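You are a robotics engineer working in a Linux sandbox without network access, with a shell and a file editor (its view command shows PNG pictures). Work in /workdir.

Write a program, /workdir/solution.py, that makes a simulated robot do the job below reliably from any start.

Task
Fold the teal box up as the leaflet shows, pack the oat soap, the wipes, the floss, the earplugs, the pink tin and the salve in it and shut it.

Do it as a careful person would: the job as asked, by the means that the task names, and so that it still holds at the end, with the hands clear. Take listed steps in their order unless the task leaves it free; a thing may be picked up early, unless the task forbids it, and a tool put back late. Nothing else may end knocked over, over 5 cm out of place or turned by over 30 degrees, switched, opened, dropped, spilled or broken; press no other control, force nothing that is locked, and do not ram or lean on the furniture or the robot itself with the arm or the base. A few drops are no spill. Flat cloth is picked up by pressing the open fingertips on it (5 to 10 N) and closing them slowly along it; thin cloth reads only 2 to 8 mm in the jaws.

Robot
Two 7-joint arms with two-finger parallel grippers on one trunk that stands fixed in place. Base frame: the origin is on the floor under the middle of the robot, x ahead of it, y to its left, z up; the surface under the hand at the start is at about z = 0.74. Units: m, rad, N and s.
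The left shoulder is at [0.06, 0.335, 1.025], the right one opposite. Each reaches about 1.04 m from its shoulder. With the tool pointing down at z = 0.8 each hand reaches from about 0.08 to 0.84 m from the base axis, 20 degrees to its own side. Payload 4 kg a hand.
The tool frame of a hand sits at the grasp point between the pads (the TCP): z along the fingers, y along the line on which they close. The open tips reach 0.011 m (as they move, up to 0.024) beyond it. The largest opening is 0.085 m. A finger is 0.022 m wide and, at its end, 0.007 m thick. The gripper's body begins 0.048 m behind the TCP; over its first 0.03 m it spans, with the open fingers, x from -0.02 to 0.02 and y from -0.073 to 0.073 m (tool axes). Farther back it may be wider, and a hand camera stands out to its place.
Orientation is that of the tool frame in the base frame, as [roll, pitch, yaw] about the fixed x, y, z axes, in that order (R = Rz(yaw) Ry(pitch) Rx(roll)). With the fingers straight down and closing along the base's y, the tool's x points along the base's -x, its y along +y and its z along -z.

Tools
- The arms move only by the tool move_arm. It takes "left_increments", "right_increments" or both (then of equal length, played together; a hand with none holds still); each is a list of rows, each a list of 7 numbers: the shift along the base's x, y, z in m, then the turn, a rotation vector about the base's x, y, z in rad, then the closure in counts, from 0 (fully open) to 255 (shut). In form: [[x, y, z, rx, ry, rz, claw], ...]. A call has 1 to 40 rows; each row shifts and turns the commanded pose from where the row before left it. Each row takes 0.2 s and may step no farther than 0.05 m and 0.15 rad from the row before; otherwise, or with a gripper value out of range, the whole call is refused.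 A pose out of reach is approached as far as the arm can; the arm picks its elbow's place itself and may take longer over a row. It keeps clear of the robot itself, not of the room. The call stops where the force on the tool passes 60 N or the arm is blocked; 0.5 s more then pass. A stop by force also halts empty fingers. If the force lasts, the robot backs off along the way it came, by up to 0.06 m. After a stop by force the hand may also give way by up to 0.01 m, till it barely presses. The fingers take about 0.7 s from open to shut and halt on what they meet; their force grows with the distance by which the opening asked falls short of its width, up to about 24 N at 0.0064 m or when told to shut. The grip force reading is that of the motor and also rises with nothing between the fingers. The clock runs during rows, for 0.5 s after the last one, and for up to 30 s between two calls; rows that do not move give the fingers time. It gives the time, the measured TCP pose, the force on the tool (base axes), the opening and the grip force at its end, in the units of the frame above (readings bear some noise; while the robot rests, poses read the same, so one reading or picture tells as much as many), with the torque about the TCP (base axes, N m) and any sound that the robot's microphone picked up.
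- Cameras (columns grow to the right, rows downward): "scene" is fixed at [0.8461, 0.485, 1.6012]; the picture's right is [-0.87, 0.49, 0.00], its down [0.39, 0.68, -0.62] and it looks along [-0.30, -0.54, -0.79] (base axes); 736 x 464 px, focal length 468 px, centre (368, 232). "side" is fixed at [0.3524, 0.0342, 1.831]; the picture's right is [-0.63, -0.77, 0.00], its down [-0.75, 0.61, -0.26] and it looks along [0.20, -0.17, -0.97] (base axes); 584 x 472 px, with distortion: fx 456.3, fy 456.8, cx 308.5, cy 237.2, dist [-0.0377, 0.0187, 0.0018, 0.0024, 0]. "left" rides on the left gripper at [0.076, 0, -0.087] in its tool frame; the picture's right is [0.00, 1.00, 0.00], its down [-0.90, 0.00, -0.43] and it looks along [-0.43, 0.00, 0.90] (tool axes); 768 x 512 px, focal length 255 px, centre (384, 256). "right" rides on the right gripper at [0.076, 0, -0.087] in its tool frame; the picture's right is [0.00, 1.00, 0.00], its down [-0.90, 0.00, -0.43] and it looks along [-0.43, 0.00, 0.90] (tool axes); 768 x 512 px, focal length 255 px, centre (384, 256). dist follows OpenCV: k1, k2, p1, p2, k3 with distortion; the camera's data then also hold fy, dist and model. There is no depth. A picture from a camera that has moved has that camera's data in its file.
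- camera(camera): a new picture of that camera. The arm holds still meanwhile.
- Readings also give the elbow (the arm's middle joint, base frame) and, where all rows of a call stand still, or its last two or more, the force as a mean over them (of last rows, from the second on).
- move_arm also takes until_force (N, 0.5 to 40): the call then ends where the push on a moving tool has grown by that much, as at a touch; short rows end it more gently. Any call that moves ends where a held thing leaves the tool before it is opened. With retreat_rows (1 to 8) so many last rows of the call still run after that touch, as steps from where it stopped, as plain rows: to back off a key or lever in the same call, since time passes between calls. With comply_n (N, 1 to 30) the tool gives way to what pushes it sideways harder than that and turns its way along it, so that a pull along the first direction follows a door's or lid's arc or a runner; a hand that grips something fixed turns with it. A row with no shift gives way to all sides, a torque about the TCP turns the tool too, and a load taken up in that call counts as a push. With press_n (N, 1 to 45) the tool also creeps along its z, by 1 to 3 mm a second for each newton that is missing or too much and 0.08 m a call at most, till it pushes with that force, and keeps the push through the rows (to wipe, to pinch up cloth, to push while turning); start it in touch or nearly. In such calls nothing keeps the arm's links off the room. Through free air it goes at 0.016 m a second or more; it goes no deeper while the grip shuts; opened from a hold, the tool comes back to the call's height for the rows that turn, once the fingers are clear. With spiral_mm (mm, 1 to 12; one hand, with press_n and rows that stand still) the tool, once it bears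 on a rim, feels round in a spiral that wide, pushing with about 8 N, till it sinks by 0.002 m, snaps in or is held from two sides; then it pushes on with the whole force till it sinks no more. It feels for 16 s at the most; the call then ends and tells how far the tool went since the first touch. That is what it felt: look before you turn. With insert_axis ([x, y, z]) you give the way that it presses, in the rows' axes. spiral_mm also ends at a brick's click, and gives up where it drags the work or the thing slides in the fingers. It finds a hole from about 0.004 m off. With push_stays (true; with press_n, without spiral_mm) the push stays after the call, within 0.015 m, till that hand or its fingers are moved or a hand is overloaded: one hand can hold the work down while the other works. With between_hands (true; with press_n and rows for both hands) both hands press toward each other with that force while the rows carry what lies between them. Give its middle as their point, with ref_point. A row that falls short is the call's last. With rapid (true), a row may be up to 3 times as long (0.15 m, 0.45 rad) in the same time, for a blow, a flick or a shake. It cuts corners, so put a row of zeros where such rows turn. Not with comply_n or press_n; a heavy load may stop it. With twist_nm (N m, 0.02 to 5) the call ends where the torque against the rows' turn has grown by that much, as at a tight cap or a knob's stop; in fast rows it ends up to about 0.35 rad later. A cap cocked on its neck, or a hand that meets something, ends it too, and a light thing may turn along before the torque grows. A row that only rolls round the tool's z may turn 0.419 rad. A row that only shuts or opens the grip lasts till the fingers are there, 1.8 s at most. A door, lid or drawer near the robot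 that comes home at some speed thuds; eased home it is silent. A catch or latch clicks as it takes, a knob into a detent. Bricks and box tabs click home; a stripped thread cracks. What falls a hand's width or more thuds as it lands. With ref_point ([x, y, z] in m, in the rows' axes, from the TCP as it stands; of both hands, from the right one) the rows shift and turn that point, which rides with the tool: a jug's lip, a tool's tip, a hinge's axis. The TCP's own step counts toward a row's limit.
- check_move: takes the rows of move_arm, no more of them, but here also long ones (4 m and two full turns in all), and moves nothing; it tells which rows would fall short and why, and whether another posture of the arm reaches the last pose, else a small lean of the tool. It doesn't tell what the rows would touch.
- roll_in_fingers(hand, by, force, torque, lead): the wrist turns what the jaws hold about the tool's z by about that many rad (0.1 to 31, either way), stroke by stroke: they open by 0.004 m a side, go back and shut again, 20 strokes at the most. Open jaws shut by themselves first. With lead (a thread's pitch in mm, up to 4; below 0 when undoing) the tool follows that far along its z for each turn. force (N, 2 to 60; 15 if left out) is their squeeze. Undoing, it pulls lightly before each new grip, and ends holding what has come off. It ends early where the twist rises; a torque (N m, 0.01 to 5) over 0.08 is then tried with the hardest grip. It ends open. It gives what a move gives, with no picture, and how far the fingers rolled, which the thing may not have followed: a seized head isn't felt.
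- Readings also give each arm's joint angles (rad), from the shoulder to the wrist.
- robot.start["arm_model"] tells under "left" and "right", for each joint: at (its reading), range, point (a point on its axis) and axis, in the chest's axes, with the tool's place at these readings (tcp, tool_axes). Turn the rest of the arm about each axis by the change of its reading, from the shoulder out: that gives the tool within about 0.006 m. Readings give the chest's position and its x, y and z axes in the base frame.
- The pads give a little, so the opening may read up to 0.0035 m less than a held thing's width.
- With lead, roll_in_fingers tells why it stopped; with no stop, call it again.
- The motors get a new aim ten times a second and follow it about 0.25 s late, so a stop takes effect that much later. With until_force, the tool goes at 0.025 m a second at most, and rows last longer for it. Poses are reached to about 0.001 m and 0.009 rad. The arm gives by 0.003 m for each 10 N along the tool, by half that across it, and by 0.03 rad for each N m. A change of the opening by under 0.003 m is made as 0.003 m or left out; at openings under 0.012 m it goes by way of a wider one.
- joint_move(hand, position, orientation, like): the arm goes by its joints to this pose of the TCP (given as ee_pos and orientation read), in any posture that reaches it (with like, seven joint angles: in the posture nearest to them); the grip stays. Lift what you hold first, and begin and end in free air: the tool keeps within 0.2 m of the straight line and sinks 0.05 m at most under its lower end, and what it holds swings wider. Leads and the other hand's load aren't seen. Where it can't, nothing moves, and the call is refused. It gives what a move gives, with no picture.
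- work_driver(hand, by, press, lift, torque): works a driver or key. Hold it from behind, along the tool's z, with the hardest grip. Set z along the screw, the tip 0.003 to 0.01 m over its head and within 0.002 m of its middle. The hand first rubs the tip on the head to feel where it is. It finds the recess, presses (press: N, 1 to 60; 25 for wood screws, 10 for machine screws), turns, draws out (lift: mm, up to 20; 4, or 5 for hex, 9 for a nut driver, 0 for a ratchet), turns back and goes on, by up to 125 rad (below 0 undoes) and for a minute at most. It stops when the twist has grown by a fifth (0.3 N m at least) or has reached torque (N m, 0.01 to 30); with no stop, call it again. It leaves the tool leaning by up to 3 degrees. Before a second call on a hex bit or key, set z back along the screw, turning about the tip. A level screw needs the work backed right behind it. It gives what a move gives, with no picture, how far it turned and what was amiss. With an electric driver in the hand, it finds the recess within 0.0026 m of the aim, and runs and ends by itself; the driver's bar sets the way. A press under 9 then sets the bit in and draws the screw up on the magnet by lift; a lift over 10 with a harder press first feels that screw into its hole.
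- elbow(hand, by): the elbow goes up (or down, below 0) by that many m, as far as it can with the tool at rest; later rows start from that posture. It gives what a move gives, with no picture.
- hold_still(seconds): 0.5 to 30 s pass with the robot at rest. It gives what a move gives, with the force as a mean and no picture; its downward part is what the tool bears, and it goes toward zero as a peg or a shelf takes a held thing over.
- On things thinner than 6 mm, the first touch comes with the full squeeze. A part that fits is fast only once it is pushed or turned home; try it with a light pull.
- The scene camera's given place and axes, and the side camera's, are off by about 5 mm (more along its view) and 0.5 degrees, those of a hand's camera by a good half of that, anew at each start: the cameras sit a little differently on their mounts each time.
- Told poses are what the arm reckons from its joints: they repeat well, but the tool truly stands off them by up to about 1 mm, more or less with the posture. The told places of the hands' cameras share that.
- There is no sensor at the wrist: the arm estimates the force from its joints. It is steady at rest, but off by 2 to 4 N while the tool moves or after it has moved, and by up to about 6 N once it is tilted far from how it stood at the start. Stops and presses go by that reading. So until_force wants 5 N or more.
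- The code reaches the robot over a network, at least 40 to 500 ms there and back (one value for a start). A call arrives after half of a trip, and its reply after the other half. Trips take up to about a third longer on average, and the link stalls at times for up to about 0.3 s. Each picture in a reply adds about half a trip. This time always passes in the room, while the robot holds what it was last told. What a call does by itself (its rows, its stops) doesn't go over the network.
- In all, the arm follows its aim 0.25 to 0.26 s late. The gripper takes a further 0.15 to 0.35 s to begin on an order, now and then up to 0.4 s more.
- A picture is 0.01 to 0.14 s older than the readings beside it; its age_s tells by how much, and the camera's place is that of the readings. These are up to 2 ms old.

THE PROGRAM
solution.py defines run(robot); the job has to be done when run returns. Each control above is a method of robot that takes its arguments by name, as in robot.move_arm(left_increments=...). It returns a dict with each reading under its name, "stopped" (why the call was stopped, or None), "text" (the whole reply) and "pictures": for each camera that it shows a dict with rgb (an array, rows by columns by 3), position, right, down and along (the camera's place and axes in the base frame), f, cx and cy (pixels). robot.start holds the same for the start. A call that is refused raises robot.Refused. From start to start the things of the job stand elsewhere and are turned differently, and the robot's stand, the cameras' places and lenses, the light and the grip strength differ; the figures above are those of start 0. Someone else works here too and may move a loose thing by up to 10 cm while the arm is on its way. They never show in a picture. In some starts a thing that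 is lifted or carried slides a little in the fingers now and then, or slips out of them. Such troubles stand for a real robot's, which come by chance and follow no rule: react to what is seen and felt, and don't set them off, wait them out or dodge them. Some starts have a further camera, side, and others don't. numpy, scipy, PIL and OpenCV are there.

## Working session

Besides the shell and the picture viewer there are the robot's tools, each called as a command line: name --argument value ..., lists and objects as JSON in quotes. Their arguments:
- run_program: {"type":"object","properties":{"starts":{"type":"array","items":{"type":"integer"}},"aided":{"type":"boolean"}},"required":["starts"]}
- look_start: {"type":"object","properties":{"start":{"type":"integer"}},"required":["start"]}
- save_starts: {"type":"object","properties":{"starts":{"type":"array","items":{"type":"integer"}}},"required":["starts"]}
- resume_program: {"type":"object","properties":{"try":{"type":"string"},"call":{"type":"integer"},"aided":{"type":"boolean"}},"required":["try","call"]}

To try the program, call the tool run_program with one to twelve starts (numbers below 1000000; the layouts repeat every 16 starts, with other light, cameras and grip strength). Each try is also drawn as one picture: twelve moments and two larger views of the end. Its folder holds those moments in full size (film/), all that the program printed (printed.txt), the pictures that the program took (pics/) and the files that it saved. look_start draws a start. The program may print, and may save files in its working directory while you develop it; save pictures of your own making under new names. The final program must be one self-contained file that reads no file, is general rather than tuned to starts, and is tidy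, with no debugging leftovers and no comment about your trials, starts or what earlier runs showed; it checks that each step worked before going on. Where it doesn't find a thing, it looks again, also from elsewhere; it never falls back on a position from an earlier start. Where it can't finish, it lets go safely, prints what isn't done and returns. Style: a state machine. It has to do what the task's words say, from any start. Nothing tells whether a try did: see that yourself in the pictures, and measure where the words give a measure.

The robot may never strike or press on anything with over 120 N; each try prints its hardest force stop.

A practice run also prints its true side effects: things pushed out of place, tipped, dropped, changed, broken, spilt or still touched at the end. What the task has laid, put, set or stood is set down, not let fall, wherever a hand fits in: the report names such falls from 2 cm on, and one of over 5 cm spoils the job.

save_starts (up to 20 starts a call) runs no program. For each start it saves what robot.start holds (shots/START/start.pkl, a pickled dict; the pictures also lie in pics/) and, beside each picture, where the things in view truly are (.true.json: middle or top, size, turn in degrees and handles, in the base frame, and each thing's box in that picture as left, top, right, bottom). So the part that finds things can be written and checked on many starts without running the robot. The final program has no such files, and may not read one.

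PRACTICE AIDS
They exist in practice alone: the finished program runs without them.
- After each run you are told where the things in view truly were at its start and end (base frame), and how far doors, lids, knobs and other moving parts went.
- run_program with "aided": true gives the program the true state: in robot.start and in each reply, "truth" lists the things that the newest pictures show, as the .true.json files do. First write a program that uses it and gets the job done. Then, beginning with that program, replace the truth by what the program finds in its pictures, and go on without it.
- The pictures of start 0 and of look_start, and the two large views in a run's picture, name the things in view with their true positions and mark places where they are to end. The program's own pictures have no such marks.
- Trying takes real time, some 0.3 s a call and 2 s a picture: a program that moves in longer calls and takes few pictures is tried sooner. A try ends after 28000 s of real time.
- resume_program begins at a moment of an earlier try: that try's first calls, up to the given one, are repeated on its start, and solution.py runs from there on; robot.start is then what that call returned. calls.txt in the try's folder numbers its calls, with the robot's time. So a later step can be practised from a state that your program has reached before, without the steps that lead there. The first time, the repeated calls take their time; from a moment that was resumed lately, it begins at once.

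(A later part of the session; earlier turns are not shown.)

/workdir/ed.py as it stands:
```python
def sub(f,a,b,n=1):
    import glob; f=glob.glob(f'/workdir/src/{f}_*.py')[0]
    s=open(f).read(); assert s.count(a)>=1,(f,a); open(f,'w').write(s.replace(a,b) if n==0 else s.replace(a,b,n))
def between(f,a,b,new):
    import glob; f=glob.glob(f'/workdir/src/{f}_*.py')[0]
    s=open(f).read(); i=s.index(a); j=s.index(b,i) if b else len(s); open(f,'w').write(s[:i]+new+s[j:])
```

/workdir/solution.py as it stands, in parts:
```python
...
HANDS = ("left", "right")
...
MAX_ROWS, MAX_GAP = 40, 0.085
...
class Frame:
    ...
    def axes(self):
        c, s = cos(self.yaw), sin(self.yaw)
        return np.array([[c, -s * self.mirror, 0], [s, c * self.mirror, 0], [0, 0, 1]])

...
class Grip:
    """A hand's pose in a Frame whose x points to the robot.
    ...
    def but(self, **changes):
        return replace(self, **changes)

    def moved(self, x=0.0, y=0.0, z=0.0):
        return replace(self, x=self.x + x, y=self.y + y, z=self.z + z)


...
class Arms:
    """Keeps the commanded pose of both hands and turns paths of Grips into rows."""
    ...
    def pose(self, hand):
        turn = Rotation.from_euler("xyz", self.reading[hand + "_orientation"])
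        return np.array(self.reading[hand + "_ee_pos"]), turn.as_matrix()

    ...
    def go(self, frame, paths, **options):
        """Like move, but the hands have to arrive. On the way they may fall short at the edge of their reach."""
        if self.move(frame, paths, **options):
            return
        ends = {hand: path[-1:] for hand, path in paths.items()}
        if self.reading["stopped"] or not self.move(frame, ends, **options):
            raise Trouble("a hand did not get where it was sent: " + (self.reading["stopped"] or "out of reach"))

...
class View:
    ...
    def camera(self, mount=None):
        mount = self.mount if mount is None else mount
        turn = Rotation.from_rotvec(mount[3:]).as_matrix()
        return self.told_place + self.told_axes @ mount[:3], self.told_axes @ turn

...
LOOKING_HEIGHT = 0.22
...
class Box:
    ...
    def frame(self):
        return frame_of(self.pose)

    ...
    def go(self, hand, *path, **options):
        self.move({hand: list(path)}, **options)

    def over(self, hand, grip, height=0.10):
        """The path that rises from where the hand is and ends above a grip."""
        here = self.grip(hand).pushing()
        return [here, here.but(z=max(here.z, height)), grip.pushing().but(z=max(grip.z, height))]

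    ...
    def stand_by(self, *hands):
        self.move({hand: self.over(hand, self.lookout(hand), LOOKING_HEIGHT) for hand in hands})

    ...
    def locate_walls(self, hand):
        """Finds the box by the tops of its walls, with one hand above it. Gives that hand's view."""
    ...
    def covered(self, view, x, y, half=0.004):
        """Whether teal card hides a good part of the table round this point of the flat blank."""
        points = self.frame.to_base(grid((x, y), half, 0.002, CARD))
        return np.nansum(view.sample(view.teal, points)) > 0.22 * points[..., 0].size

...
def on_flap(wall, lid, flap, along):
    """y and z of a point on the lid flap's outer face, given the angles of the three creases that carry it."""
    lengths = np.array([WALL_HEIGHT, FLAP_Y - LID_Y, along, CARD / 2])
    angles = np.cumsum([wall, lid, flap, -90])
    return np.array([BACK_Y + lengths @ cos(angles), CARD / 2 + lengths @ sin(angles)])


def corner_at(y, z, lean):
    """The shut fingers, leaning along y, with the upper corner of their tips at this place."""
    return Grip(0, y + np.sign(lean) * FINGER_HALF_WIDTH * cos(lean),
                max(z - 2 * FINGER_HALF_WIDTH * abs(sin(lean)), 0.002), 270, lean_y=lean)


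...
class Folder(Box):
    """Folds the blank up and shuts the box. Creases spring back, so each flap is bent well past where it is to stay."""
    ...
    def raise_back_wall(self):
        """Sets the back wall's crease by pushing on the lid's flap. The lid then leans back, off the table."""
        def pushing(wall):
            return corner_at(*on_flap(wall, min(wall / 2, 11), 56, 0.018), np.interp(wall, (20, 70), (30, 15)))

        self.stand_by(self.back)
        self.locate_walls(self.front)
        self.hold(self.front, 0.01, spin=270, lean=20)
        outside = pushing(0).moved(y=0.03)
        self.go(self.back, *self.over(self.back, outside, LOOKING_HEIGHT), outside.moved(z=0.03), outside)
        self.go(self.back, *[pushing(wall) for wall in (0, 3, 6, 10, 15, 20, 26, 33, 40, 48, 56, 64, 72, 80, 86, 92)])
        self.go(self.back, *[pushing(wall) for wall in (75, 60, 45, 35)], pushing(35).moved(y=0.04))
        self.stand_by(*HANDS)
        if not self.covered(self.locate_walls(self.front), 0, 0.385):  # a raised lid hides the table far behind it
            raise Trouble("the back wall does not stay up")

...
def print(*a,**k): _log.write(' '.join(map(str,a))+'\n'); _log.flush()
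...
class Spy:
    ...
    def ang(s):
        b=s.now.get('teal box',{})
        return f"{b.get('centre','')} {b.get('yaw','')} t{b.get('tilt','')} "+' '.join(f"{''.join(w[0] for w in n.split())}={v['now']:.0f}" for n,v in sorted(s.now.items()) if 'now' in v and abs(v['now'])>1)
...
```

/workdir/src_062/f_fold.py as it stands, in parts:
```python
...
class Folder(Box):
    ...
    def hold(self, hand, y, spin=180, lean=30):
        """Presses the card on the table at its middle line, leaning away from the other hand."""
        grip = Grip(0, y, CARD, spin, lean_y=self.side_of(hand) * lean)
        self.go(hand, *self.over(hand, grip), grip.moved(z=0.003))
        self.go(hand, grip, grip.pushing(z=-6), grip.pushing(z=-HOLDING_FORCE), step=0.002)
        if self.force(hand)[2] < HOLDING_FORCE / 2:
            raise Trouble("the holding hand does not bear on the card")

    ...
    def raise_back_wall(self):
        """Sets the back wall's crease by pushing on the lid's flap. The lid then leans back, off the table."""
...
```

View /workdir/v/a.png

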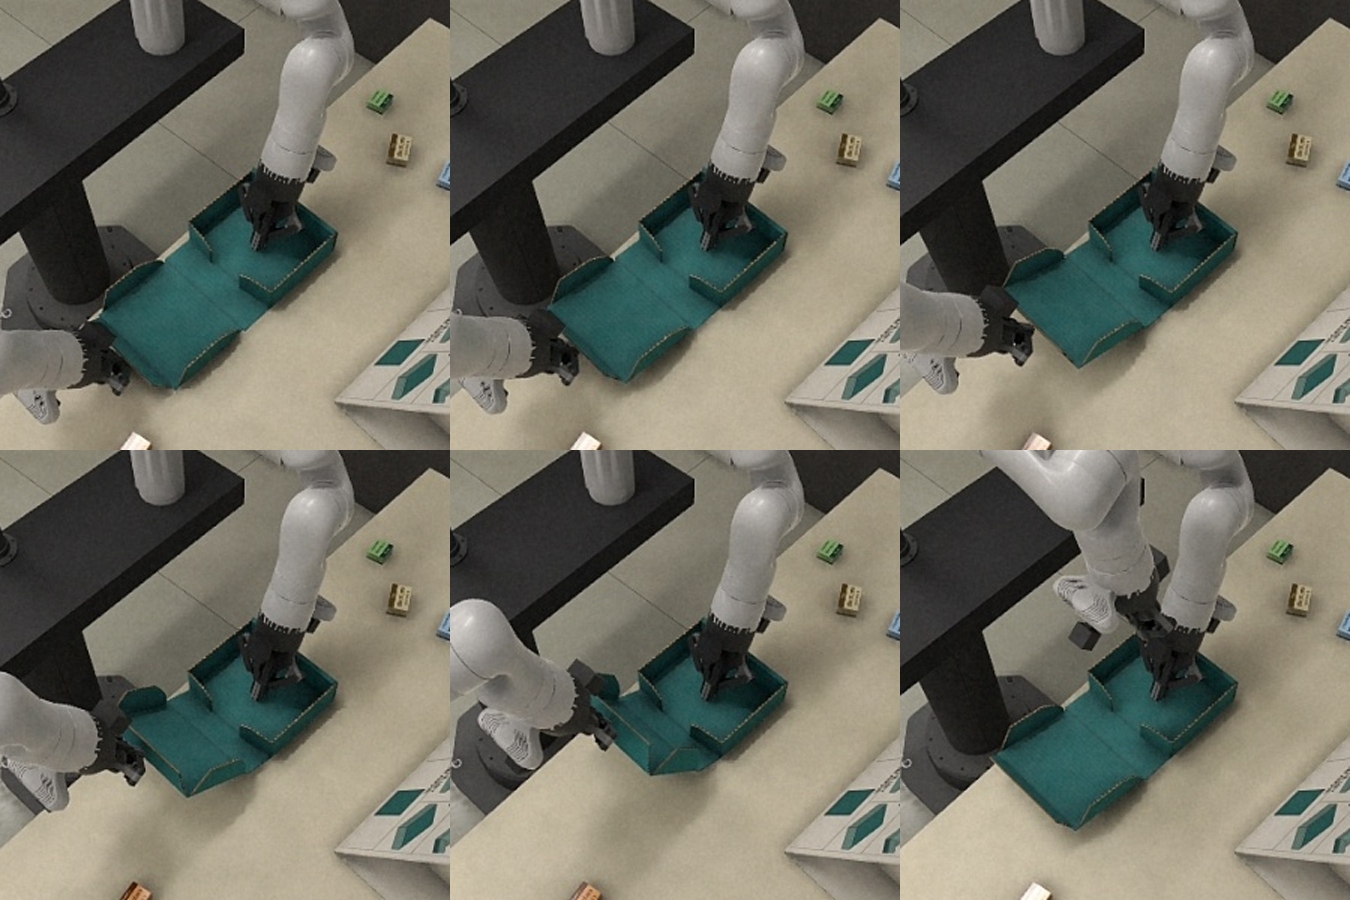

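```bash
cd /workdir; grep -h "== back_wall" runs/0[4-6]*/log.txt | grep -o "[lr]be=[0-9]*" | sort | uniq -c; cat > e30.py <<'E'

def run(robot):
    global SPY
    SPY=R=Spy(robot); A=Arms(R); B=Folder(A,np.array([.528,.096,178.])); B.pose[:2]+=ERR*B.frame.axes[:2,1]; self=B
    def look(tag):
        d={}
        for c in ('side',B.back):
            R.camera(camera=c); d.update({k:round(v['now']) for k,v in R.now.items() if k in('back wall','lid','lid flap')})
        print('   LOOK',tag,d)
    if EARS:
        behind=Grip(0,0.108,0.02,270,lean_y=30,gap=MAX_GAP)
        self.go(self.back,*self.over(self.back,behind,0.12),behind); look('behind')
        self.go(self.back,behind.but(y=0.058),step=.02); look('in')
        self.go(self.back,behind,behind.but(z=.12),step=.02); look('out')
    outside = pushing(0).moved(y=0.03)
    self.go(self.back, *self.over(self.back, outside, .12), outside.moved(z=0.03), outside)
    for part in STAGES:
        self.go(self.back, *[pushing(w) for w in part]); look(part[-1])
    self.go(self.back, *[pushing(wall) for wall in (75, 60, 45, 35)], pushing(35).moved(y=0.04))
    self.stand_by(*HANDS); self.locate_walls(self.front); look('end')
ERR=0; EARS=True
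STAGES=[(0,),(3,6),(10,15),(20,26),(33,40),(48,56,64,72,80,86,92)]
def pushing(wall): return corner_at(*on_flap(wall, min(wall / 2, 11), 56, 0.018), np.interp(wall, (20, 70), (30, 15)))
E
cat src/[a-y]_*.py e30.py > solution.py
```

```text
      3 lbe=84
      4 lbe=85
      6 lbe=86
     12 lbe=87
     10 lbe=88
      1 lbe=89
      2 lbe=90
      2 rbe=84
      3 rbe=85
      7 rbe=86
     10 rbe=87
     12 rbe=88
      4 rbe=89
```

resume_program --try "062_start203" --call 194 --aided true

```text
start 203: the program ran to its end; ended at 411 s after 34 calls; force stops 0; side effects: none; picture: runs/068_start203/film.png
truly, at the start (base frame, m): teal box middle [0.553, 0.138, 0.741], turned 169.0 degrees; oat soap middle [0.578, 0.385, 0.75], turned -61.0 degrees; teal box inside top [0.553, 0.137, 0.743], turned 169.0 degrees; wipes middle [0.684, 0.425, 0.749], turned 105.0 degrees; floss middle [0.486, 0.482, 0.748], turned 98.0 degrees; earplugs middle [0.718, -0.149, 0.75], turned -82.0 degrees; pink tin middle [0.72, -0.291, 0.749], turned 131.0 degrees; salve middle [0.712, -0.382, 0.749], turned -178.0 degrees; teal box lid middle [0.514, -0.059, 0.741], turned to 0.0 degrees (shut 90.0, open 0.0); teal box lid flap middle [0.496, -0.151, 0.741], turned to 0.0 degrees (shut 90.0, open 0.0); teal box left lid wing middle [0.619, -0.083, 0.741], turned to 0.0 degrees (shut 90.0, open 0.0); teal box right lid wing middle [0.409, -0.041, 0.741], turned to 0.0 degrees (shut 90.0, open 0.0); teal box back wall middle [0.533, 0.037, 0.741], turned to -0.0 degrees (shut 90.0, open 0.0); teal box left back ear middle [0.649, 0.015, 0.741], turned to 0.0 degrees (shut 90.0, open 0.0); teal box right front ear middle [0.457, 0.262, 0.741],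 turned to -0.0 degrees (shut 90.0, open 0.0); teal box front wall middle [0.573, 0.24, 0.741], turned to -0.0 degrees (shut 90.0, open 0.0)
truly, at the end (base frame, m): teal box middle [0.525, 0.098, 0.741], turned 178.0 degrees; oat soap middle [0.582, 0.408, 0.75], turned -62.0 degrees; teal box inside top [0.525, 0.096, 0.743], turned 178.0 degrees; wipes middle [0.684, 0.425, 0.749], turned 105.0 degrees; floss middle [0.486, 0.482, 0.748], turned 98.0 degrees; earplugs middle [0.625, -0.285, 0.75], turned -81.0 degrees; pink tin middle [0.72, -0.291, 0.749], turned 131.0 degrees; salve middle [0.712, -0.382, 0.749], turned -178.0 degrees; teal box lid flap middle [0.515, -0.148, 0.866], turned to 51.6 degrees (shut 90.0, open 0.0); teal box wall top middle [0.527, 0.171, 0.794], turned to 92.0 degrees (shut 90.0, open 0.0); teal box right lid wing middle [0.431, -0.074, 0.826], turned to 88.3 degrees (shut 90.0, open 0.0); teal box right side middle [0.434, 0.101, 0.768], turned to 91.2 degrees (shut 90.0, open 0.0); teal box lid middle [0.518, -0.085, 0.807], turned to -0.2 degrees (shut 90.0, open 0.0); teal box right back ear middle [0.46, 0.026, 0.767], turned to 89.0 degrees (shut 90.0, open 0.0); teal box inner wall middle [0.527, 0.167, 0.768], turned to 87.2 degrees (shut 90.0, open 0.0); teal box front wall middle [0.528, 0.174, 0.768], turned to 89.5 degrees (shut 90.0, open 0.0)
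truly, parts that move: teal box lid turns from 90 (shut) to 0 (open) degrees: 0 at the start, -0.2 to 0 on the way, -0.2 at the end; teal box lid flap turns from 90 (shut) to 0 (open) degrees: 0 at the start, 0 to 64 on the way, 51.6 at the end; teal box left lid wing turns from 90 (shut) to 0 (open) degrees: 0 at the start, 0 to 88.5 on the way, 88.5 at the end; teal box right lid wing turns from 90 (shut) to 0 (open) degrees: 0 at the start, 0 to 88.3 on the way, 88.3 at the end; teal box back wall turns from 90 (shut) to 0 (open) degrees: -0 at the start, -0 to 88.5 on the way, 31.9 at the end; teal box left back ear turns from 90 (shut) to 0 (open) degrees: 0 at the start, 0 to 123.7 on the way, 89 at the end; teal box right front ear turns from 90 (shut) to 0 (open) degrees: -0 at the start, -0 to -0 on the way, -0 at the end; teal box front wall turns from 90 (shut) to 0 (open) degrees: -0 at the start, -0 to 89.5 on the way, 89.5 at the end
```

```bash
cd /workdir; cat runs/068*/log.txt | cut -c1-200;  python3 - <<'E'
import cv2,numpy as np
a=[cv2.imread(f'runs/068_start203/c{i}.jpg') for i in (2,5,8,18,21,24)]
print(a[0].shape)
a=[cv2.resize(x[40:340,150:450],(450,450),interpolation=cv2.INTER_CUBIC) for x in a]
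cv2.imwrite('v/a.png',np.vstack([np.hstack(a[:3]),np.hstack(a[3:])]))
E
```

```text
  1 run:10 r e[-1  0  1] F[ 1 -1 -1] g85 [0.528, 0.096, 0.741] 178.0 t0 fw=90 iw=87 lbe=82 ls=91 rbe=82 rs=91 wt=92
   LOOK behind {'back wall': 0}
  4 run:11 r e[ 0 -1  0] F[-1  1  2] g85 [0.528, 0.096, 0.741] 178.0 t0 fw=90 iw=87 lbe=124 ls=91 rbe=122 rs=91 wt=92
   LOOK in {'back wall': 0}
  7 run:12 r e[ 0 -1  1] F[ 0 -1  0] g85 [0.528, 0.096, 0.741] 178.0 t0 fw=90 iw=87 lbe=89 ls=91 rbe=89 rs=91 wt=92
   LOOK out {'back wall': 0}
  10 run:14 r e[ 0 -1  0] F[ 0 -2  1] g0 [0.528, 0.096, 0.741] 178.0 t0 fw=90 iw=87 lbe=89 ls=91 lf=51 rbe=89 rs=91 wt=92
  11 run:16 r e[0 0 0] F[ 1 -2 -1] g0 [0.528, 0.096, 0.741] 178.0 t0 fw=90 iw=87 lbe=89 ls=91 lf=53 rbe=89 rs=91 wt=92
   LOOK 0 {'lid flap': 54}
  14 run:16 r e[0 0 0] F[-2 -1 -1] g0 [0.528, 0.096, 0.741] 178.0 t0 fw=90 iw=87 lbe=89 ls=91 lf=54 rbe=89 rs=91 wt=92
   LOOK 6 {'lid flap': 54}
  17 run:16 r e[0 0 0] F[-1  0 -1] g0 [0.528, 0.096, 0.741] 178.0 t0 fw=90 iw=87 lbe=89 ls=91 lf=55 rbe=89 rs=91 wt=92
   LOOK 15 {'lid flap': 56}
  20 run:16 r e[0 0 1] F[ 1  0 -1] g0 [0.528, 0.096, 0.741] 178.0 t0 fw=90 iw=87 lbe=89 ls=91 lf=59 rbe=89 rs=91 wt=92
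   LOOK 26 {'lid flap': 59}
  23 run:16 r e[0 0 0] F[ 1  1 -1] g0 [0.528, 0.096, 0.741] 178.0 t0 fw=90 iw=87 lbe=89 ls=91 lf=62 rbe=89 rs=91 wt=92
   LOOK 40 {'lid flap': 62}
  26 run:16 r e[ 0 -2  2] F[ 0 -2  3] g0 [0.528, 0.096, 0.741] 178.0 t0 bw=88 fw=90 iw=87 lbe=90 ls=91 lf=64 rs=91 wt=92
   LOOK 92 {'lid flap': 64, 'back wall': 88}
  29 run:17 r e[ 0 -1  0] F[ 2 -2 -1] g0 [0.528, 0.096, 0.741] 178.0 t0 fw=90 iw=87 lbe=89 ls=91 lf=52 rbe=89 rs=91 wt=92
  31 locate_walls:4 l e[  8  -3 -21] F[ 1 -1 -4] g85 [0.525, 0.098, 0.741] 178.0 t0 fw=90 iw=87 lf=52 rbe=89 rlw=88 rs=91 wt=92
  # fit 1 z [  0.5235   0.0965 177.6719] 0.7 err [1.5 1.5] -0.3
   LOOK end {'lid flap': 52, 'lid': 0}
(472, 584, 3)
```

View /workdir/v/a.png

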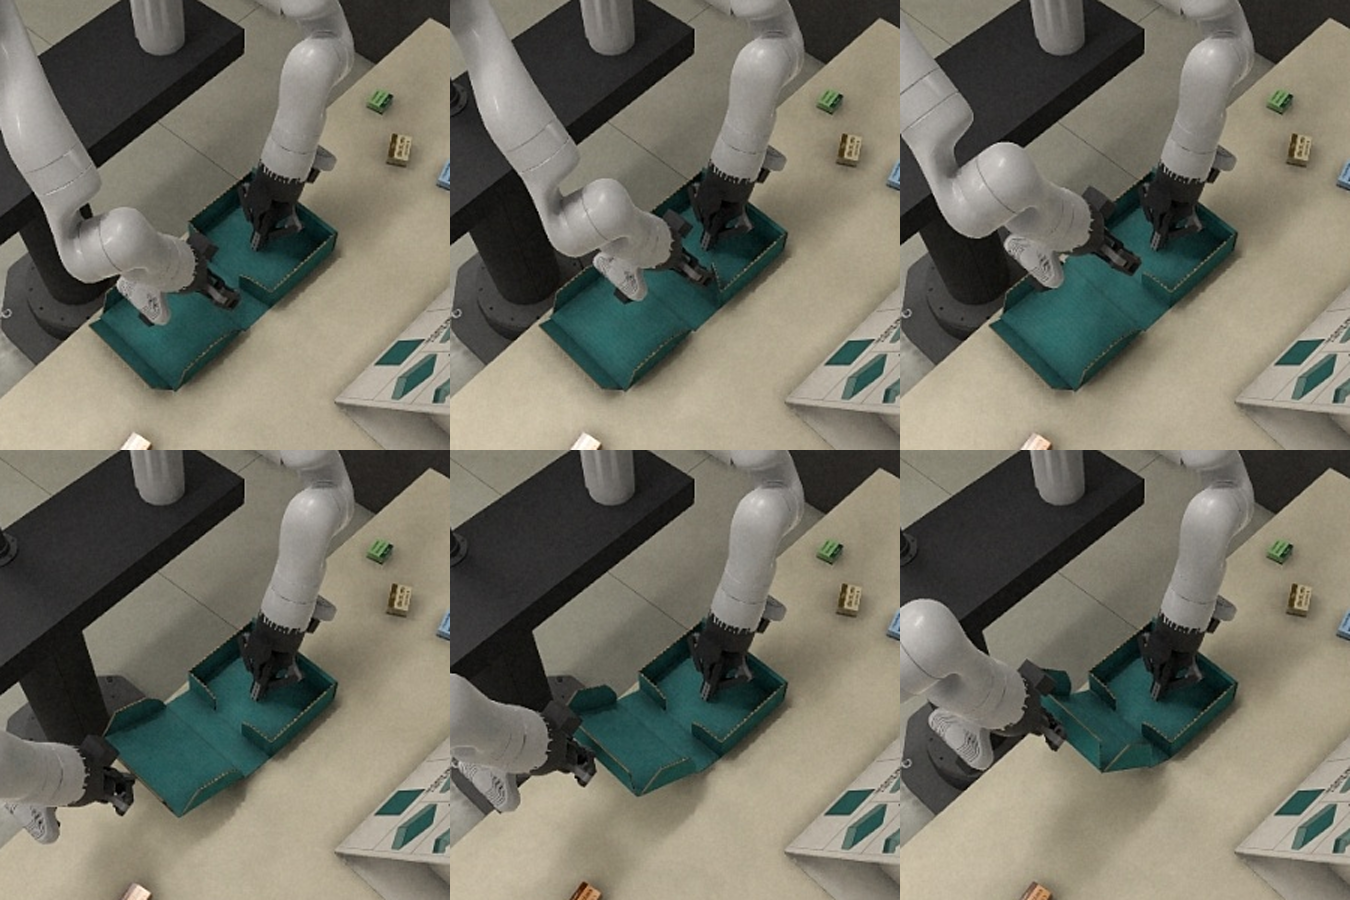

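```bash
cd /workdir; cat >> e30.py <<'E'
EARS=False
def pushing(wall): return corner_at(*on_flap(wall, np.interp(wall,(0,25,50,70),(0,22,22,11)), 56, np.interp(wall,(0,40),(0.012,0.022))), np.interp(wall, (20, 70), (30, 15)))
E
cat src/[a-y]_*.py e30.py > solution.py
```

```text
(no output)
```

resume_program --try "062_start203" --call 194 --aided true

```text
start 203: the program ran to its end; ended at 404 s after 25 calls; force stops 0; side effects: none; picture: runs/069_start203/film.png
truly, at the start (base frame, m): teal box middle [0.553, 0.138, 0.741], turned 169.0 degrees; oat soap middle [0.578, 0.385, 0.75], turned -61.0 degrees; teal box inside top [0.553, 0.137, 0.743], turned 169.0 degrees; wipes middle [0.684, 0.425, 0.749], turned 105.0 degrees; floss middle [0.486, 0.482, 0.748], turned 98.0 degrees; earplugs middle [0.718, -0.149, 0.75], turned -82.0 degrees; pink tin middle [0.72, -0.291, 0.749], turned 131.0 degrees; salve middle [0.712, -0.382, 0.749], turned -178.0 degrees; teal box lid middle [0.514, -0.059, 0.741], turned to 0.0 degrees (shut 90.0, open 0.0); teal box lid flap middle [0.496, -0.151, 0.741], turned to 0.0 degrees (shut 90.0, open 0.0); teal box left lid wing middle [0.619, -0.083, 0.741], turned to 0.0 degrees (shut 90.0, open 0.0); teal box right lid wing middle [0.409, -0.041, 0.741], turned to 0.0 degrees (shut 90.0, open 0.0); teal box back wall middle [0.533, 0.037, 0.741], turned to -0.0 degrees (shut 90.0, open 0.0); teal box left back ear middle [0.649, 0.015, 0.741], turned to 0.0 degrees (shut 90.0, open 0.0); teal box right front ear middle [0.457, 0.262, 0.741], turned to -0.0 degrees (shut 90.0, open 0.0); teal box front wall middle [0.573, 0.24, 0.741], turned to -0.0 degrees (shut 90.0, open 0.0)
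truly, at the end (base frame, m): teal box middle [0.526, 0.097, 0.741], turned 178.0 degrees; oat soap middle [0.582, 0.408, 0.75], turned -62.0 degrees; teal box inside top [0.525, 0.095, 0.743], turned 178.0 degrees; wipes middle [0.684, 0.425, 0.749], turned 105.0 degrees; floss middle [0.486, 0.482, 0.748], turned 98.0 degrees; earplugs middle [0.625, -0.285, 0.75], turned -81.0 degrees; pink tin middle [0.72, -0.291, 0.749], turned 131.0 degrees; salve middle [0.712, -0.382, 0.749], turned -178.0 degrees; teal box lid flap middle [0.516, -0.143, 0.873], turned to 51.7 degrees (shut 90.0, open 0.0); teal box wall top middle [0.528, 0.171, 0.794], turned to 92.0 degrees (shut 90.0, open 0.0); teal box right lid wing middle [0.431, -0.071, 0.828], turned to 88.3 degrees (shut 90.0, open 0.0); teal box right side middle [0.434, 0.101, 0.768], turned to 89.4 degrees (shut 90.0, open 0.0); teal box lid middle [0.519, -0.084, 0.81], turned to 5.9 degrees (shut 90.0, open 0.0); teal box right front ear middle [0.466, 0.173, 0.768], turned to 89.6 degrees (shut 90.0, open 0.0); teal box right back ear middle [0.46, 0.026, 0.768], turned to 89.0 degrees (shut 90.0, open 0.0); teal box inner wall middle [0.528, 0.167, 0.768], turned to 87.2 degrees (shut 90.0, open 0.0)
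truly, parts that move: teal box lid turns from 90 (shut) to 0 (open) degrees: 0 at the start, 0 to 5.9 on the way, 5.9 at the end; teal box lid flap turns from 90 (shut) to 0 (open) degrees: 0 at the start, 0 to 63 on the way, 51.7 at the end; teal box left lid wing turns from 90 (shut) to 0 (open) degrees: 0 at the start, 0 to 88.5 on the way, 88.5 at the end; teal box right lid wing turns from 90 (shut) to 0 (open) degrees: 0 at the start, 0 to 88.3 on the way, 88.3 at the end; teal box back wall turns from 90 (shut) to 0 (open) degrees: -0 at the start, -0 to 82.9 on the way, 29.8 at the end; teal box left back ear turns from 90 (shut) to 0 (open) degrees: 0 at the start, 0 to 89.1 on the way, 89 at the end; teal box right front ear turns from 90 (shut) to 0 (open) degrees: -0 at the start, -0 to 89.6 on the way, 89.6 at the end; teal box front wall turns from 90 (shut) to 0 (open) degrees: -0 at the start, -0 to 89.5 on the way, 89.5 at the end
```

```bash
cd /workdir; cat runs/069*/log.txt | cut -c1-200
```

```text
  1 run:14 r e[0 0 1] F[ 1  0 -1] g0 [0.528, 0.096, 0.741] 178.0 t0 fw=90 iw=87 lbe=82 lfe=90 ls=91 lf=51 rs=91 wt=92
  2 run:16 r e[1 0 1] F[0 0 0] g0 [0.528, 0.096, 0.741] 178.0 t0 fw=90 iw=87 lbe=82 lfe=90 ls=91 lf=54 rs=91 wt=92
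   LOOK 0 {'lid flap': 54}
  5 run:16 r e[0 0 0] F[ 1 -1 -1] g0 [0.528, 0.096, 0.741] 178.0 t0 fw=90 iw=87 lbe=82 ls=91 lf=54 rbe=82 rs=91 wt=92
   LOOK 6 {'lid flap': 54}
  8 run:16 r e[1 0 1] F[ 0 -1 -2] g0 [0.528, 0.096, 0.741] 178.0 t0 fw=90 iw=87 lbe=83 ls=90 lf=54 rbe=83 rs=90 wt=92
   LOOK 15 {'lid flap': 55}
  11 run:16 r e[1 0 0] F[0 2 0] g0 [0.528, 0.096, 0.741] 178.0 t0 fw=90 iw=87 lbe=84 ls=89 lf=56 rbe=84 rs=89 wt=92
   LOOK 26 {'lid flap': 56}
  14 run:16 r e[1 0 1] F[ 0 -1  0] g0 [0.528, 0.096, 0.741] 178.0 t0 bw=41 fw=90 iw=87 lbe=86 ls=89 lf=56 rs=89 wt=92
   LOOK 40 {'lid flap': 56, 'back wall': 41}
  17 run:16 r e[ 1 -1  1] F[-1  1  3] g0 [0.528, 0.096, 0.741] 178.0 t0 bw=83 fw=90 iw=87 lbe=89 ls=89 lf=63 rs=89 wt=92
   LOOK 92 {'lid flap': 63, 'back wall': 83}
  20 run:17 r e[1 0 0] F[-2 -2 -1] g0 [0.528, 0.096, 0.741] 178.0 t0 fw=90 iw=87 lbe=89 ls=89 lf=52 rbe=89 rs=89 wt=92
  22 locate_walls:4 l e[  8  -3 -22] F[ 1 -2 -2] g85 [0.526, 0.097, 0.741] 178.0 t0 fw=90 iw=87 l=6 lf=52 rbe=89 rlw=88 rs=89 wt=92
  # fit 1 z [  0.5224   0.0959 177.5662] 1.0 err [3.6 1.3] -0.4
   LOOK end {'lid flap': 52, 'lid': 6}
```

```bash
cd /workdir; python3 - <<'E'
from ed import *
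between('f',"    def raise_back_wall(self):","        self.stand_by(*HANDS)\n        if not self.covered(self.locate_walls(self.front), 0, 0.385)",'''    def raise_back_wall(self):
        """Sets the back wall's crease by pushing on the lid's flap. The lid then leans back, off the table.

        The back ears are pushed in first, as the wall jams under ears that stand out over it.
        """
        def pushing(wall):
            lid, along = np.interp(wall, (0, 25, 50, 70), (0, 20, 20, 11)), np.interp(wall, (0, 40), (0.012, 0.021))
            return corner_at(*on_flap(wall, lid, 56, along), np.interp(wall, (20, 70), (30, 15)))

        self.stand_by(self.back)
        self.locate_walls(self.front)
        self.hold(self.front, 0.01, spin=270, lean=20)
        behind_ears = Grip(0, 0.108, 0.02, 270, lean_y=30, gap=MAX_GAP)
        self.go(self.back, *self.over(self.back, behind_ears, 0.12), behind_ears)
        self.go(self.back, behind_ears.but(y=0.062), behind_ears.but(y=0.062), behind_ears, step=0.02)
        outside = pushing(0).moved(y=0.03)
        self.go(self.back, *self.over(self.back, outside, 0.12), outside.moved(z=0.03), outside)
        self.go(self.back, *[pushing(wall) for wall in (0, 3, 6, 10, 15, 20, 26, 33, 40, 48, 56, 64, 72, 80, 86, 92)])
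        self.go(self.back, *[pushing(wall) for wall in (75, 60, 45, 35)], pushing(35).moved(y=0.04))
''')
E
sed -n '/def raise_back_wall/,/def draw/p' src/f_fold.py
cat > e31.py <<'E'

def run(robot):
    global SPY
    SPY=R=Spy(robot); A=Arms(R); B=Folder(A,np.array([.528,.096,178.]))
    lw=B.locate_walls
    def lw2(h):
        v=lw(h); b=R.now['teal box']; B.pose=np.array([*b['centre'][:2],178.]); B.pose[:2]+=ERR*B.frame.axes[:2,1]; return v
    B.locate_walls=lw2
    try: B.raise_back_wall()
    except Trouble as t: print(t)
    R.camera(camera='scene'); print(R.ang())
ERR=0
E
cat src/[a-y]_*.py e31.py > solution.py
```

```text
    def raise_back_wall(self):
        """Sets the back wall's crease by pushing on the lid's flap. The lid then leans back, off the table.

        The back ears are pushed in first, as the wall jams under ears that stand out over it.
        """
        def pushing(wall):
            lid, along = np.interp(wall, (0, 25, 50, 70), (0, 20, 20, 11)), np.interp(wall, (0, 40), (0.012, 0.021))
            return corner_at(*on_flap(wall, lid, 56, along), np.interp(wall, (20, 70), (30, 15)))

        self.stand_by(self.back)
        self.locate_walls(self.front)
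        self.hold(self.front, 0.01, spin=270, lean=20)
        behind_ears = Grip(0, 0.108, 0.02, 270, lean_y=30, gap=MAX_GAP)
        self.go(self.back, *self.over(self.back, behind_ears, 0.12), behind_ears)
        self.go(self.back, behind_ears.but(y=0.062), behind_ears.but(y=0.062), behind_ears, step=0.02)
        outside = pushing(0).moved(y=0.03)
        self.go(self.back, *self.over(self.back, outside, 0.12), outside.moved(z=0.03), outside)
        self.go(self.back, *[pushing(wall) for wall in (0, 3, 6, 10, 15, 20, 26, 33, 40, 48, 56, 64, 72, 80, 86, 92)])
        self.go(self.back, *[pushing(wall) for wall in (75, 60, 45, 35)], pushing(35).moved(y=0.04))
        self.stand_by(*HANDS)
        if not self.covered(self.locate_walls(self.front), 0, 0.385):  # a raised lid hides the table far behind it
            raise Trouble("the back wall does not stay up")

    def draw(self, goal):
```

```bash
cd /workdir; python3 - <<'E'
from ed import *
sub('f',"self.over(self.back, outside, 0.12), outside.moved(z=0.03)","self.over(self.back, outside, LOOKING_HEIGHT), outside.moved(z=0.03)")
E
(cat src/[a-y]_*.py e31.py; echo ERR=0.003) > solution.py
```

```text
(no output)
```

resume_program --try "062_start203" --call 192 --aided true

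```text
start 203: the program ran to its end; ended at 410 s after 14 calls; force stops 0; side effects: none; picture: runs/070_start203/film.png
truly, at the start (base frame, m): teal box middle [0.553, 0.138, 0.741], turned 169.0 degrees; oat soap middle [0.578, 0.385, 0.75], turned -61.0 degrees; teal box inside top [0.553, 0.137, 0.743], turned 169.0 degrees; wipes middle [0.684, 0.425, 0.749], turned 105.0 degrees; floss middle [0.486, 0.482, 0.748], turned 98.0 degrees; earplugs middle [0.718, -0.149, 0.75], turned -82.0 degrees; pink tin middle [0.72, -0.291, 0.749], turned 131.0 degrees; salve middle [0.712, -0.382, 0.749], turned -178.0 degrees; teal box lid middle [0.514, -0.059, 0.741], turned to 0.0 degrees (shut 90.0, open 0.0); teal box lid flap middle [0.496, -0.151, 0.741], turned to 0.0 degrees (shut 90.0, open 0.0); teal box left lid wing middle [0.619, -0.083, 0.741], turned to 0.0 degrees (shut 90.0, open 0.0); teal box right lid wing middle [0.409, -0.041, 0.741], turned to 0.0 degrees (shut 90.0, open 0.0); teal box back wall middle [0.533, 0.037, 0.741], turned to -0.0 degrees (shut 90.0, open 0.0); teal box left back ear middle [0.649, 0.015, 0.741], turned to 0.0 degrees (shut 90.0, open 0.0); teal box right front ear middle [0.457, 0.262, 0.741], turned to -0.0 degrees (shut 90.0, open 0.0); teal box front wall middle [0.573, 0.24, 0.741], turned to -0.0 degrees (shut 90.0, open 0.0)
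truly, at the end (base frame, m): teal box middle [0.528, 0.096, 0.741], turned 178.0 degrees; oat soap middle [0.582, 0.408, 0.75], turned -62.0 degrees; teal box inside top [0.528, 0.094, 0.743], turned 178.0 degrees; wipes middle [0.684, 0.425, 0.749], turned 105.0 degrees; floss middle [0.486, 0.482, 0.748], turned 98.0 degrees; earplugs middle [0.625, -0.285, 0.75], turned -81.0 degrees; pink tin middle [0.72, -0.291, 0.749], turned 131.0 degrees; salve middle [0.712, -0.382, 0.749], turned -178.0 degrees; teal box lid flap middle [0.517, -0.151, 0.865], turned to 51.6 degrees (shut 90.0, open 0.0); teal box right lid wing middle [0.433, -0.076, 0.825], turned to 88.3 degrees (shut 90.0, open 0.0); teal box lid middle [0.52, -0.087, 0.806], turned to 0.0 degrees (shut 90.0, open 0.0); teal box wall top middle [0.531, 0.169, 0.794], turned to 92.0 degrees (shut 90.0, open 0.0); teal box right side middle [0.437, 0.1, 0.768], turned to 91.2 degrees (shut 90.0, open 0.0); teal box left lid wing middle [0.608, -0.083, 0.825], turned to 88.5 degrees (shut 90.0, open 0.0); teal box right back ear middle [0.463, 0.025, 0.767], turned to 89.1 degrees (shut 90.0, open 0.0); teal box right front ear middle [0.469, 0.172, 0.767], turned to 89.6 degrees (shut 90.0, open 0.0)
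truly, parts that move: teal box lid turns from 90 (shut) to 0 (open) degrees: 0 at the start, -0.2 to 0.1 on the way, 0 at the end; teal box lid flap turns from 90 (shut) to 0 (open) degrees: 0 at the start, -0.1 to 104.1 on the way, 51.6 at the end; teal box left lid wing turns from 90 (shut) to 0 (open) degrees: 0 at the start, 0 to 172 on the way, 88.5 at the end; teal box right lid wing turns from 90 (shut) to 0 (open) degrees: 0 at the start, 0 to 172 on the way, 88.3 at the end; teal box back wall turns from 90 (shut) to 0 (open) degrees: -0 at the start, -0.1 to 88.2 on the way, 88.2 at the end; teal box left back ear turns from 90 (shut) to 0 (open) degrees: 0 at the start, -27.2 to 172 on the way, 89 at the end; teal box right front ear turns from 90 (shut) to 0 (open) degrees: -0 at the start, -31.7 to 167.7 on the way, 89.6 at the end; teal box front wall turns from 90 (shut) to 0 (open) degrees: -0 at the start, -0.1 to 90.7 on the way, 89.5 at the end
```

```bash
cd /workdir; cat runs/070*/log.txt | cut -c1-200; (cat src/[a-y]_*.py e31.py; echo ERR=-0.003) > solution.py
```

```text
  2 locate_walls:4 l e[1 0 0] F[ 3 -1 -2] g85 [0.528, 0.096, 0.742] 178.0 t0 fw=90 iw=87 lfe=90 rbe=82 rfe=90 rlw=88 rs=91 wt=92
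  # fit 1 z [  0.5235   0.0947 177.4091] 0.7 err [4.4 1.5] -0.6
  4 hold:3 l e[0 0 0] F[ 3  0 -2] g0 [0.528, 0.096, 0.742] 178.0 t0 fw=90 iw=87 lbe=82 lfe=90 ls=91 rbe=82 rs=91 wt=92
  5 hold:4 l e[0 0 0] F[ 3  0 34] g0 [0.528, 0.096, 0.741] 178.0 t0 fw=90 iw=87 lbe=82 lfe=90 ls=91 rbe=82 rs=91 wt=92
  6 raise_back_wall:13 r e[1 0 1] F[ 0 -1 -2] g85 [0.528, 0.096, 0.741] 178.0 t0 fw=90 iw=87 lbe=82 ls=91 rbe=82 rs=91 wt=92
  7 raise_back_wall:14 r e[0 0 1] F[ 1 -2 -1] g85 [0.528, 0.096, 0.741] 178.0 t0 fw=90 iw=87 lbe=89 ls=91 rbe=89 rs=91 wt=92
  8 raise_back_wall:16 r e[0 0 0] F[0 0 1] g0 [0.528, 0.096, 0.741] 178.0 t0 fw=90 iw=87 lbe=89 ls=91 lf=51 rbe=89 rs=91 wt=92
  9 raise_back_wall:17 r e[1 0 1] F[ 0 -1  1] g0 [0.528, 0.096, 0.741] 178.0 t0 bw=88 fw=90 iw=87 lbe=90 ls=91 lf=65 rs=91 wt=92
  10 raise_back_wall:18 r e[1 0 1] F[ 0 -3  0] g0 [0.528, 0.096, 0.741] 178.0 t0 fw=90 iw=87 lbe=89 ls=91 lf=52 rbe=89 rs=91 wt=92
  12 locate_walls:4 l e[1 1 0] F[ 2 -2 -3] g85 [0.528, 0.096, 0.741] 178.0 t0 llw=88 lf=52 rbe=89 rfe=90 rlw=88 rs=91 wt=92
  # fit 1 z [  0.5235   0.0949 177.428 ] 0.7 err [4.4 1.3] -0.6
  # covered 0 0.385 1.0 
[0.528, 0.096, 0.741] 178.0 t0 llw=88 lf=52 rbe=89 rfe=90 rlw=88 rs=91 wt=92
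```

resume_program --try "062_start203" --call 192 --aided true

```text
start 203: the program ran to its end; ended at 411 s after 14 calls; force stops 0; side effects: none; picture: runs/071_start203/film.png
truly, at the start (base frame, m): teal box middle [0.553, 0.138, 0.741], turned 169.0 degrees; oat soap middle [0.578, 0.385, 0.75], turned -61.0 degrees; teal box inside top [0.553, 0.137, 0.743], turned 169.0 degrees; wipes middle [0.684, 0.425, 0.749], turned 105.0 degrees; floss middle [0.486, 0.482, 0.748], turned 98.0 degrees; earplugs middle [0.718, -0.149, 0.75], turned -82.0 degrees; pink tin middle [0.72, -0.291, 0.749], turned 131.0 degrees; salve middle [0.712, -0.382, 0.749], turned -178.0 degrees; teal box lid middle [0.514, -0.059, 0.741], turned to 0.0 degrees (shut 90.0, open 0.0); teal box lid flap middle [0.496, -0.151, 0.741], turned to 0.0 degrees (shut 90.0, open 0.0); teal box left lid wing middle [0.619, -0.083, 0.741], turned to 0.0 degrees (shut 90.0, open 0.0); teal box right lid wing middle [0.409, -0.041, 0.741], turned to 0.0 degrees (shut 90.0, open 0.0); teal box back wall middle [0.533, 0.037, 0.741], turned to -0.0 degrees (shut 90.0, open 0.0); teal box left back ear middle [0.649, 0.015, 0.741], turned to 0.0 degrees (shut 90.0, open 0.0); teal box right front ear middle [0.457, 0.262, 0.741], turned to -0.0 degrees (shut 90.0, open 0.0); teal box front wall middle [0.573, 0.24, 0.741], turned to -0.0 degrees (shut 90.0, open 0.0)
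truly, at the end (base frame, m): teal box middle [0.528, 0.096, 0.741], turned 178.0 degrees; oat soap middle [0.582, 0.408, 0.75], turned -62.0 degrees; teal box inside top [0.527, 0.094, 0.743], turned 178.0 degrees; wipes middle [0.684, 0.425, 0.749], turned 105.0 degrees; floss middle [0.486, 0.482, 0.748], turned 98.0 degrees; earplugs middle [0.625, -0.285, 0.75], turned -81.0 degrees; pink tin middle [0.72, -0.291, 0.749], turned 131.0 degrees; salve middle [0.712, -0.382, 0.749], turned -178.0 degrees; teal box lid flap middle [0.518, -0.142, 0.876], turned to 51.7 degrees (shut 90.0, open 0.0); teal box right lid wing middle [0.433, -0.07, 0.832], turned to 88.3 degrees (shut 90.0, open 0.0); teal box lid middle [0.52, -0.083, 0.813], turned to 0.1 degrees (shut 90.0, open 0.0); teal box wall top middle [0.531, 0.169, 0.794], turned to 92.0 degrees (shut 90.0, open 0.0); teal box left lid wing middle [0.608, -0.077, 0.832], turned to 88.5 degrees (shut 90.0, open 0.0); teal box right side middle [0.437, 0.1, 0.768], turned to 91.2 degrees (shut 90.0, open 0.0); teal box inner wall middle [0.53, 0.165, 0.768], turned to 87.2 degrees (shut 90.0, open 0.0); teal box right back ear middle [0.463, 0.025, 0.767], turned to 89.1 degrees (shut 90.0, open 0.0)
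truly, parts that move: teal box lid turns from 90 (shut) to 0 (open) degrees: 0 at the start, 0 to 0.1 on the way, 0.1 at the end; teal box lid flap turns from 90 (shut) to 0 (open) degrees: 0 at the start, 0 to 61.4 on the way, 51.7 at the end; teal box left lid wing turns from 90 (shut) to 0 (open) degrees: 0 at the start, 0 to 88.5 on the way, 88.5 at the end; teal box right lid wing turns from 90 (shut) to 0 (open) degrees: 0 at the start, 0 to 88.4 on the way, 88.3 at the end; teal box back wall turns from 90 (shut) to 0 (open) degrees: -0 at the start, -0 to 90.5 on the way, 35.1 at the end; teal box left back ear turns from 90 (shut) to 0 (open) degrees: 0 at the start, 0 to 89.1 on the way, 89 at the end; teal box right front ear turns from 90 (shut) to 0 (open) degrees: -0 at the start, -0 to -0 on the way, -0 at the end; teal box front wall turns from 90 (shut) to 0 (open) degrees: -0 at the start, -0 to 89.5 on the way, 89.5 at the end
```

```bash
cd /workdir; cat runs/071*/log.txt | cut -c1-200; (cat src/[a-y]_*.py e31.py; echo ERR=0) > solution.py
```

```text
  2 locate_walls:4 l e[1 0 0] F[ 3 -1 -2] g85 [0.528, 0.096, 0.742] 178.0 t0 fw=90 iw=87 lbe=82 lfe=90 rbe=82 rlw=88 rs=91 wt=92
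  # fit 1 z [  0.5233   0.0949 177.3958] 0.7 err [4.6 1.3] -0.6
  4 hold:3 l e[ 0  0 -1] F[ 2  0 -2] g0 [0.528, 0.096, 0.742] 178.0 t0 fw=90 iw=87 lbe=82 lfe=90 ls=91 rbe=82 rs=91 wt=92
  5 hold:4 l e[1 0 0] F[ 3  1 34] g0 [0.528, 0.096, 0.741] 178.0 t0 fw=90 iw=87 lbe=82 lfe=90 ls=91 rbe=82 rs=91 wt=92
  6 raise_back_wall:13 r e[2 0 1] F[ 0 -1 -2] g85 [0.528, 0.096, 0.741] 178.0 t0 fw=90 iw=87 lbe=82 ls=91 rbe=82 rs=91 wt=92
  7 raise_back_wall:14 r e[2 0 1] F[1 0 1] g85 [0.528, 0.096, 0.741] 178.0 t0 fw=90 iw=87 lbe=89 ls=91 rbe=89 rs=91 wt=92
  8 raise_back_wall:16 r e[2 0 0] F[-2 -1 -1] g0 [0.528, 0.096, 0.741] 178.0 t0 fw=90 iw=87 lbe=89 lfe=90 ls=91 lf=51 rs=91 wt=92
  9 raise_back_wall:17 r e[1 0 1] F[ 1 -1  1] g0 [0.528, 0.096, 0.741] 178.0 t0 bw=90 fw=90 iw=87 lfe=90 ls=91 lf=61 rs=91 wt=92
  10 raise_back_wall:18 r e[ 1 -1  1] F[ 1 -3 -2] g0 [0.528, 0.096, 0.741] 178.0 t0 fw=90 iw=87 lbe=89 lfe=90 ls=91 lf=52 rs=91 wt=92
  12 locate_walls:4 l e[ 0 -1  1] F[ 0 -1 -2] g85 [0.528, 0.096, 0.741] 178.0 t0 iw=87 llw=88 lf=52 rbe=89 rlw=88 rs=91 wt=92
  # fit 1 z [  0.5265   0.0948 177.4672] 0.7 err [1.5 1.2] -0.5
  # covered 0 0.385 1.0 
[0.528, 0.096, 0.741] 178.0 t0 iw=87 llw=88 lf=52 rbe=89 rlw=88 rs=91 wt=92
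```

resume_program --try "062_start203" --call 213 --aided true

```text
start 203: the program ran to its end; ended at 458 s after 14 calls; force stops 0; side effects: none; picture: runs/072_start203/film.png
truly, at the start (base frame, m): teal box middle [0.553, 0.138, 0.741], turned 169.0 degrees; oat soap middle [0.578, 0.385, 0.75], turned -61.0 degrees; teal box inside top [0.553, 0.137, 0.743], turned 169.0 degrees; wipes middle [0.684, 0.425, 0.749], turned 105.0 degrees; floss middle [0.486, 0.482, 0.748], turned 98.0 degrees; earplugs middle [0.718, -0.149, 0.75], turned -82.0 degrees; pink tin middle [0.72, -0.291, 0.749], turned 131.0 degrees; salve middle [0.712, -0.382, 0.749], turned -178.0 degrees; teal box lid middle [0.514, -0.059, 0.741], turned to 0.0 degrees (shut 90.0, open 0.0); teal box lid flap middle [0.496, -0.151, 0.741], turned to 0.0 degrees (shut 90.0, open 0.0); teal box left lid wing middle [0.619, -0.083, 0.741], turned to 0.0 degrees (shut 90.0, open 0.0); teal box right lid wing middle [0.409, -0.041, 0.741], turned to 0.0 degrees (shut 90.0, open 0.0); teal box back wall middle [0.533, 0.037, 0.741], turned to -0.0 degrees (shut 90.0, open 0.0); teal box left back ear middle [0.649, 0.015, 0.741], turned to 0.0 degrees (shut 90.0, open 0.0); teal box right front ear middle [0.457, 0.262, 0.741], turned to -0.0 degrees (shut 90.0, open 0.0); teal box front wall middle [0.573, 0.24, 0.741], turned to -0.0 degrees (shut 90.0, open 0.0)
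truly, at the end (base frame, m): teal box middle [0.528, 0.096, 0.741], turned 178.0 degrees; oat soap middle [0.582, 0.408, 0.75], turned -62.0 degrees; teal box inside top [0.528, 0.094, 0.743], turned 178.0 degrees; wipes middle [0.684, 0.425, 0.749], turned 105.0 degrees; floss middle [0.486, 0.482, 0.748], turned 98.0 degrees; earplugs middle [0.625, -0.285, 0.75], turned -81.0 degrees; pink tin middle [0.72, -0.291, 0.749], turned 131.0 degrees; salve middle [0.712, -0.382, 0.749], turned -178.0 degrees; teal box wall top middle [0.531, 0.169, 0.794], turned to 92.0 degrees (shut 90.0, open 0.0); teal box lid flap middle [0.516, -0.181, 0.802], turned to 51.5 degrees (shut 90.0, open 0.0); teal box right side middle [0.436, 0.1, 0.768], turned to 89.4 degrees (shut 90.0, open 0.0); teal box right lid wing middle [0.432, -0.097, 0.785], turned to 88.3 degrees (shut 90.0, open 0.0); teal box right front ear middle [0.468, 0.172, 0.768], turned to 89.6 degrees (shut 90.0, open 0.0); teal box right back ear middle [0.462, 0.025, 0.768], turned to 89.0 degrees (shut 90.0, open 0.0); teal box inner wall middle [0.531, 0.165, 0.768], turned to 87.3 degrees (shut 90.0, open 0.0); teal box front wall middle [0.531, 0.173, 0.768], turned to 89.5 degrees (shut 90.0, open 0.0)
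truly, parts that move: teal box lid turns from 90 (shut) to 0 (open) degrees: 0 at the start, 0 to 8.6 on the way, 8.6 at the end; teal box lid flap turns from 90 (shut) to 0 (open) degrees: 0 at the start, 0 to 51.5 on the way, 51.5 at the end; teal box left lid wing turns from 90 (shut) to 0 (open) degrees: 0 at the start, 0 to 88.5 on the way, 88.5 at the end; teal box right lid wing turns from 90 (shut) to 0 (open) degrees: 0 at the start, 0 to 88.3 on the way, 88.3 at the end; teal box back wall turns from 90 (shut) to 0 (open) degrees: -0 at the start, -0 to 5.2 on the way, 5.2 at the end; teal box left back ear turns from 90 (shut) to 0 (open) degrees: 0 at the start, 0 to 89 on the way, 88.9 at the end; teal box right front ear turns from 90 (shut) to 0 (open) degrees: -0 at the start, -0 to 89.6 on the way, 89.6 at the end; teal box front wall turns from 90 (shut) to 0 (open) degrees: -0 at the start, -0 to 89.5 on the way, 89.5 at the end
```

```bash
cd /workdir; cat runs/072*/log.txt | cut -c1-200
```

```text
  2 locate_walls:4 l e[ 0  0 -1] F[4 0 0] g85 [0.528, 0.096, 0.741] 178.0 t0 fw=90 iw=87 l=8 lf=52 rbe=84 rlw=88 rs=89 wt=92
  # fit 1 z [  0.5253   0.0949 177.3812] 1.0 err [2.7 1.2] -0.6
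  4 hold:3 l e[0 0 0] F[ 2 -1 -1] g0 [0.528, 0.096, 0.741] 178.0 t0 fw=90 iw=87 lbe=84 lfe=90 ls=89 rbe=84 rs=89 wt=92
  5 hold:4 l e[ 0 -1  0] F[ 1  0 33] g0 [0.528, 0.096, 0.741] 178.0 t0 fw=90 iw=87 lbe=84 lfe=90 ls=89 rbe=84 rs=89 wt=92
  6 raise_back_wall:13 r e[ 1 -1  0] F[ 0 -3  0] g85 [0.528, 0.096, 0.741] 178.0 t0 bw=5 fw=90 iw=87 lbe=84 ls=89 l=8 rbe=84 wt=92
  7 raise_back_wall:14 r e[0 0 0] F[ 1 -1 -1] g85 [0.528, 0.096, 0.741] 178.0 t0 bw=5 fw=90 iw=87 lbe=89 ls=89 l=8 rbe=89 wt=92
  8 raise_back_wall:16 r e[1 0 0] F[ 1 -3 -1] g0 [0.528, 0.096, 0.741] 178.0 t0 fw=90 iw=87 lbe=89 lfe=90 ls=89 lf=52 rs=89 wt=92
  9 raise_back_wall:17 r e[ 1 -1 -1] F[ 1 -1 -1] g0 [0.528, 0.096, 0.741] 178.0 t0 fw=90 iw=87 lbe=89 lfe=90 ls=89 rbe=89 rs=89 wt=92
  10 raise_back_wall:18 r e[ 1 -1  0] F[ 1 -2 -1] g0 [0.528, 0.096, 0.741] 178.0 t0 fw=90 iw=87 lbe=89 lfe=90 ls=89 rbe=89 rs=89 wt=92
  12 locate_walls:4 l e[0 0 0] F[ 2 -1 -2] g85 [0.528, 0.096, 0.741] 178.0 t0 fw=90 iw=87 l=9 lf=52 rbe=89 rlw=88 rs=89 wt=92
  # fit 1 z [  0.5249   0.0946 177.3584] 1.0 err [3.  1.6] -0.6
  # covered 0 0.385 0.0 
the back wall does not stay up
[0.528, 0.096, 0.741] 178.0 t0 fw=90 iw=87 l=9 lf=52 rbe=89 rlw=88 rs=89 wt=92
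```

```bash
cd /workdir; python3 - <<'E'
from ed import *
sub('f',"np.interp(wall, (0, 25, 50, 70), (0, 20, 20, 11)), np.interp(wall, (0, 40), (0.012, 0.021))","np.interp(wall, (0, 30, 45, 70), (0, 29, 29, 11)), np.interp(wall, (0, 45), (0.012, 0.019))")
E
(cat src/[a-y]_*.py e31.py; echo ERR=0) > solution.py
```

```text
(no output)
```

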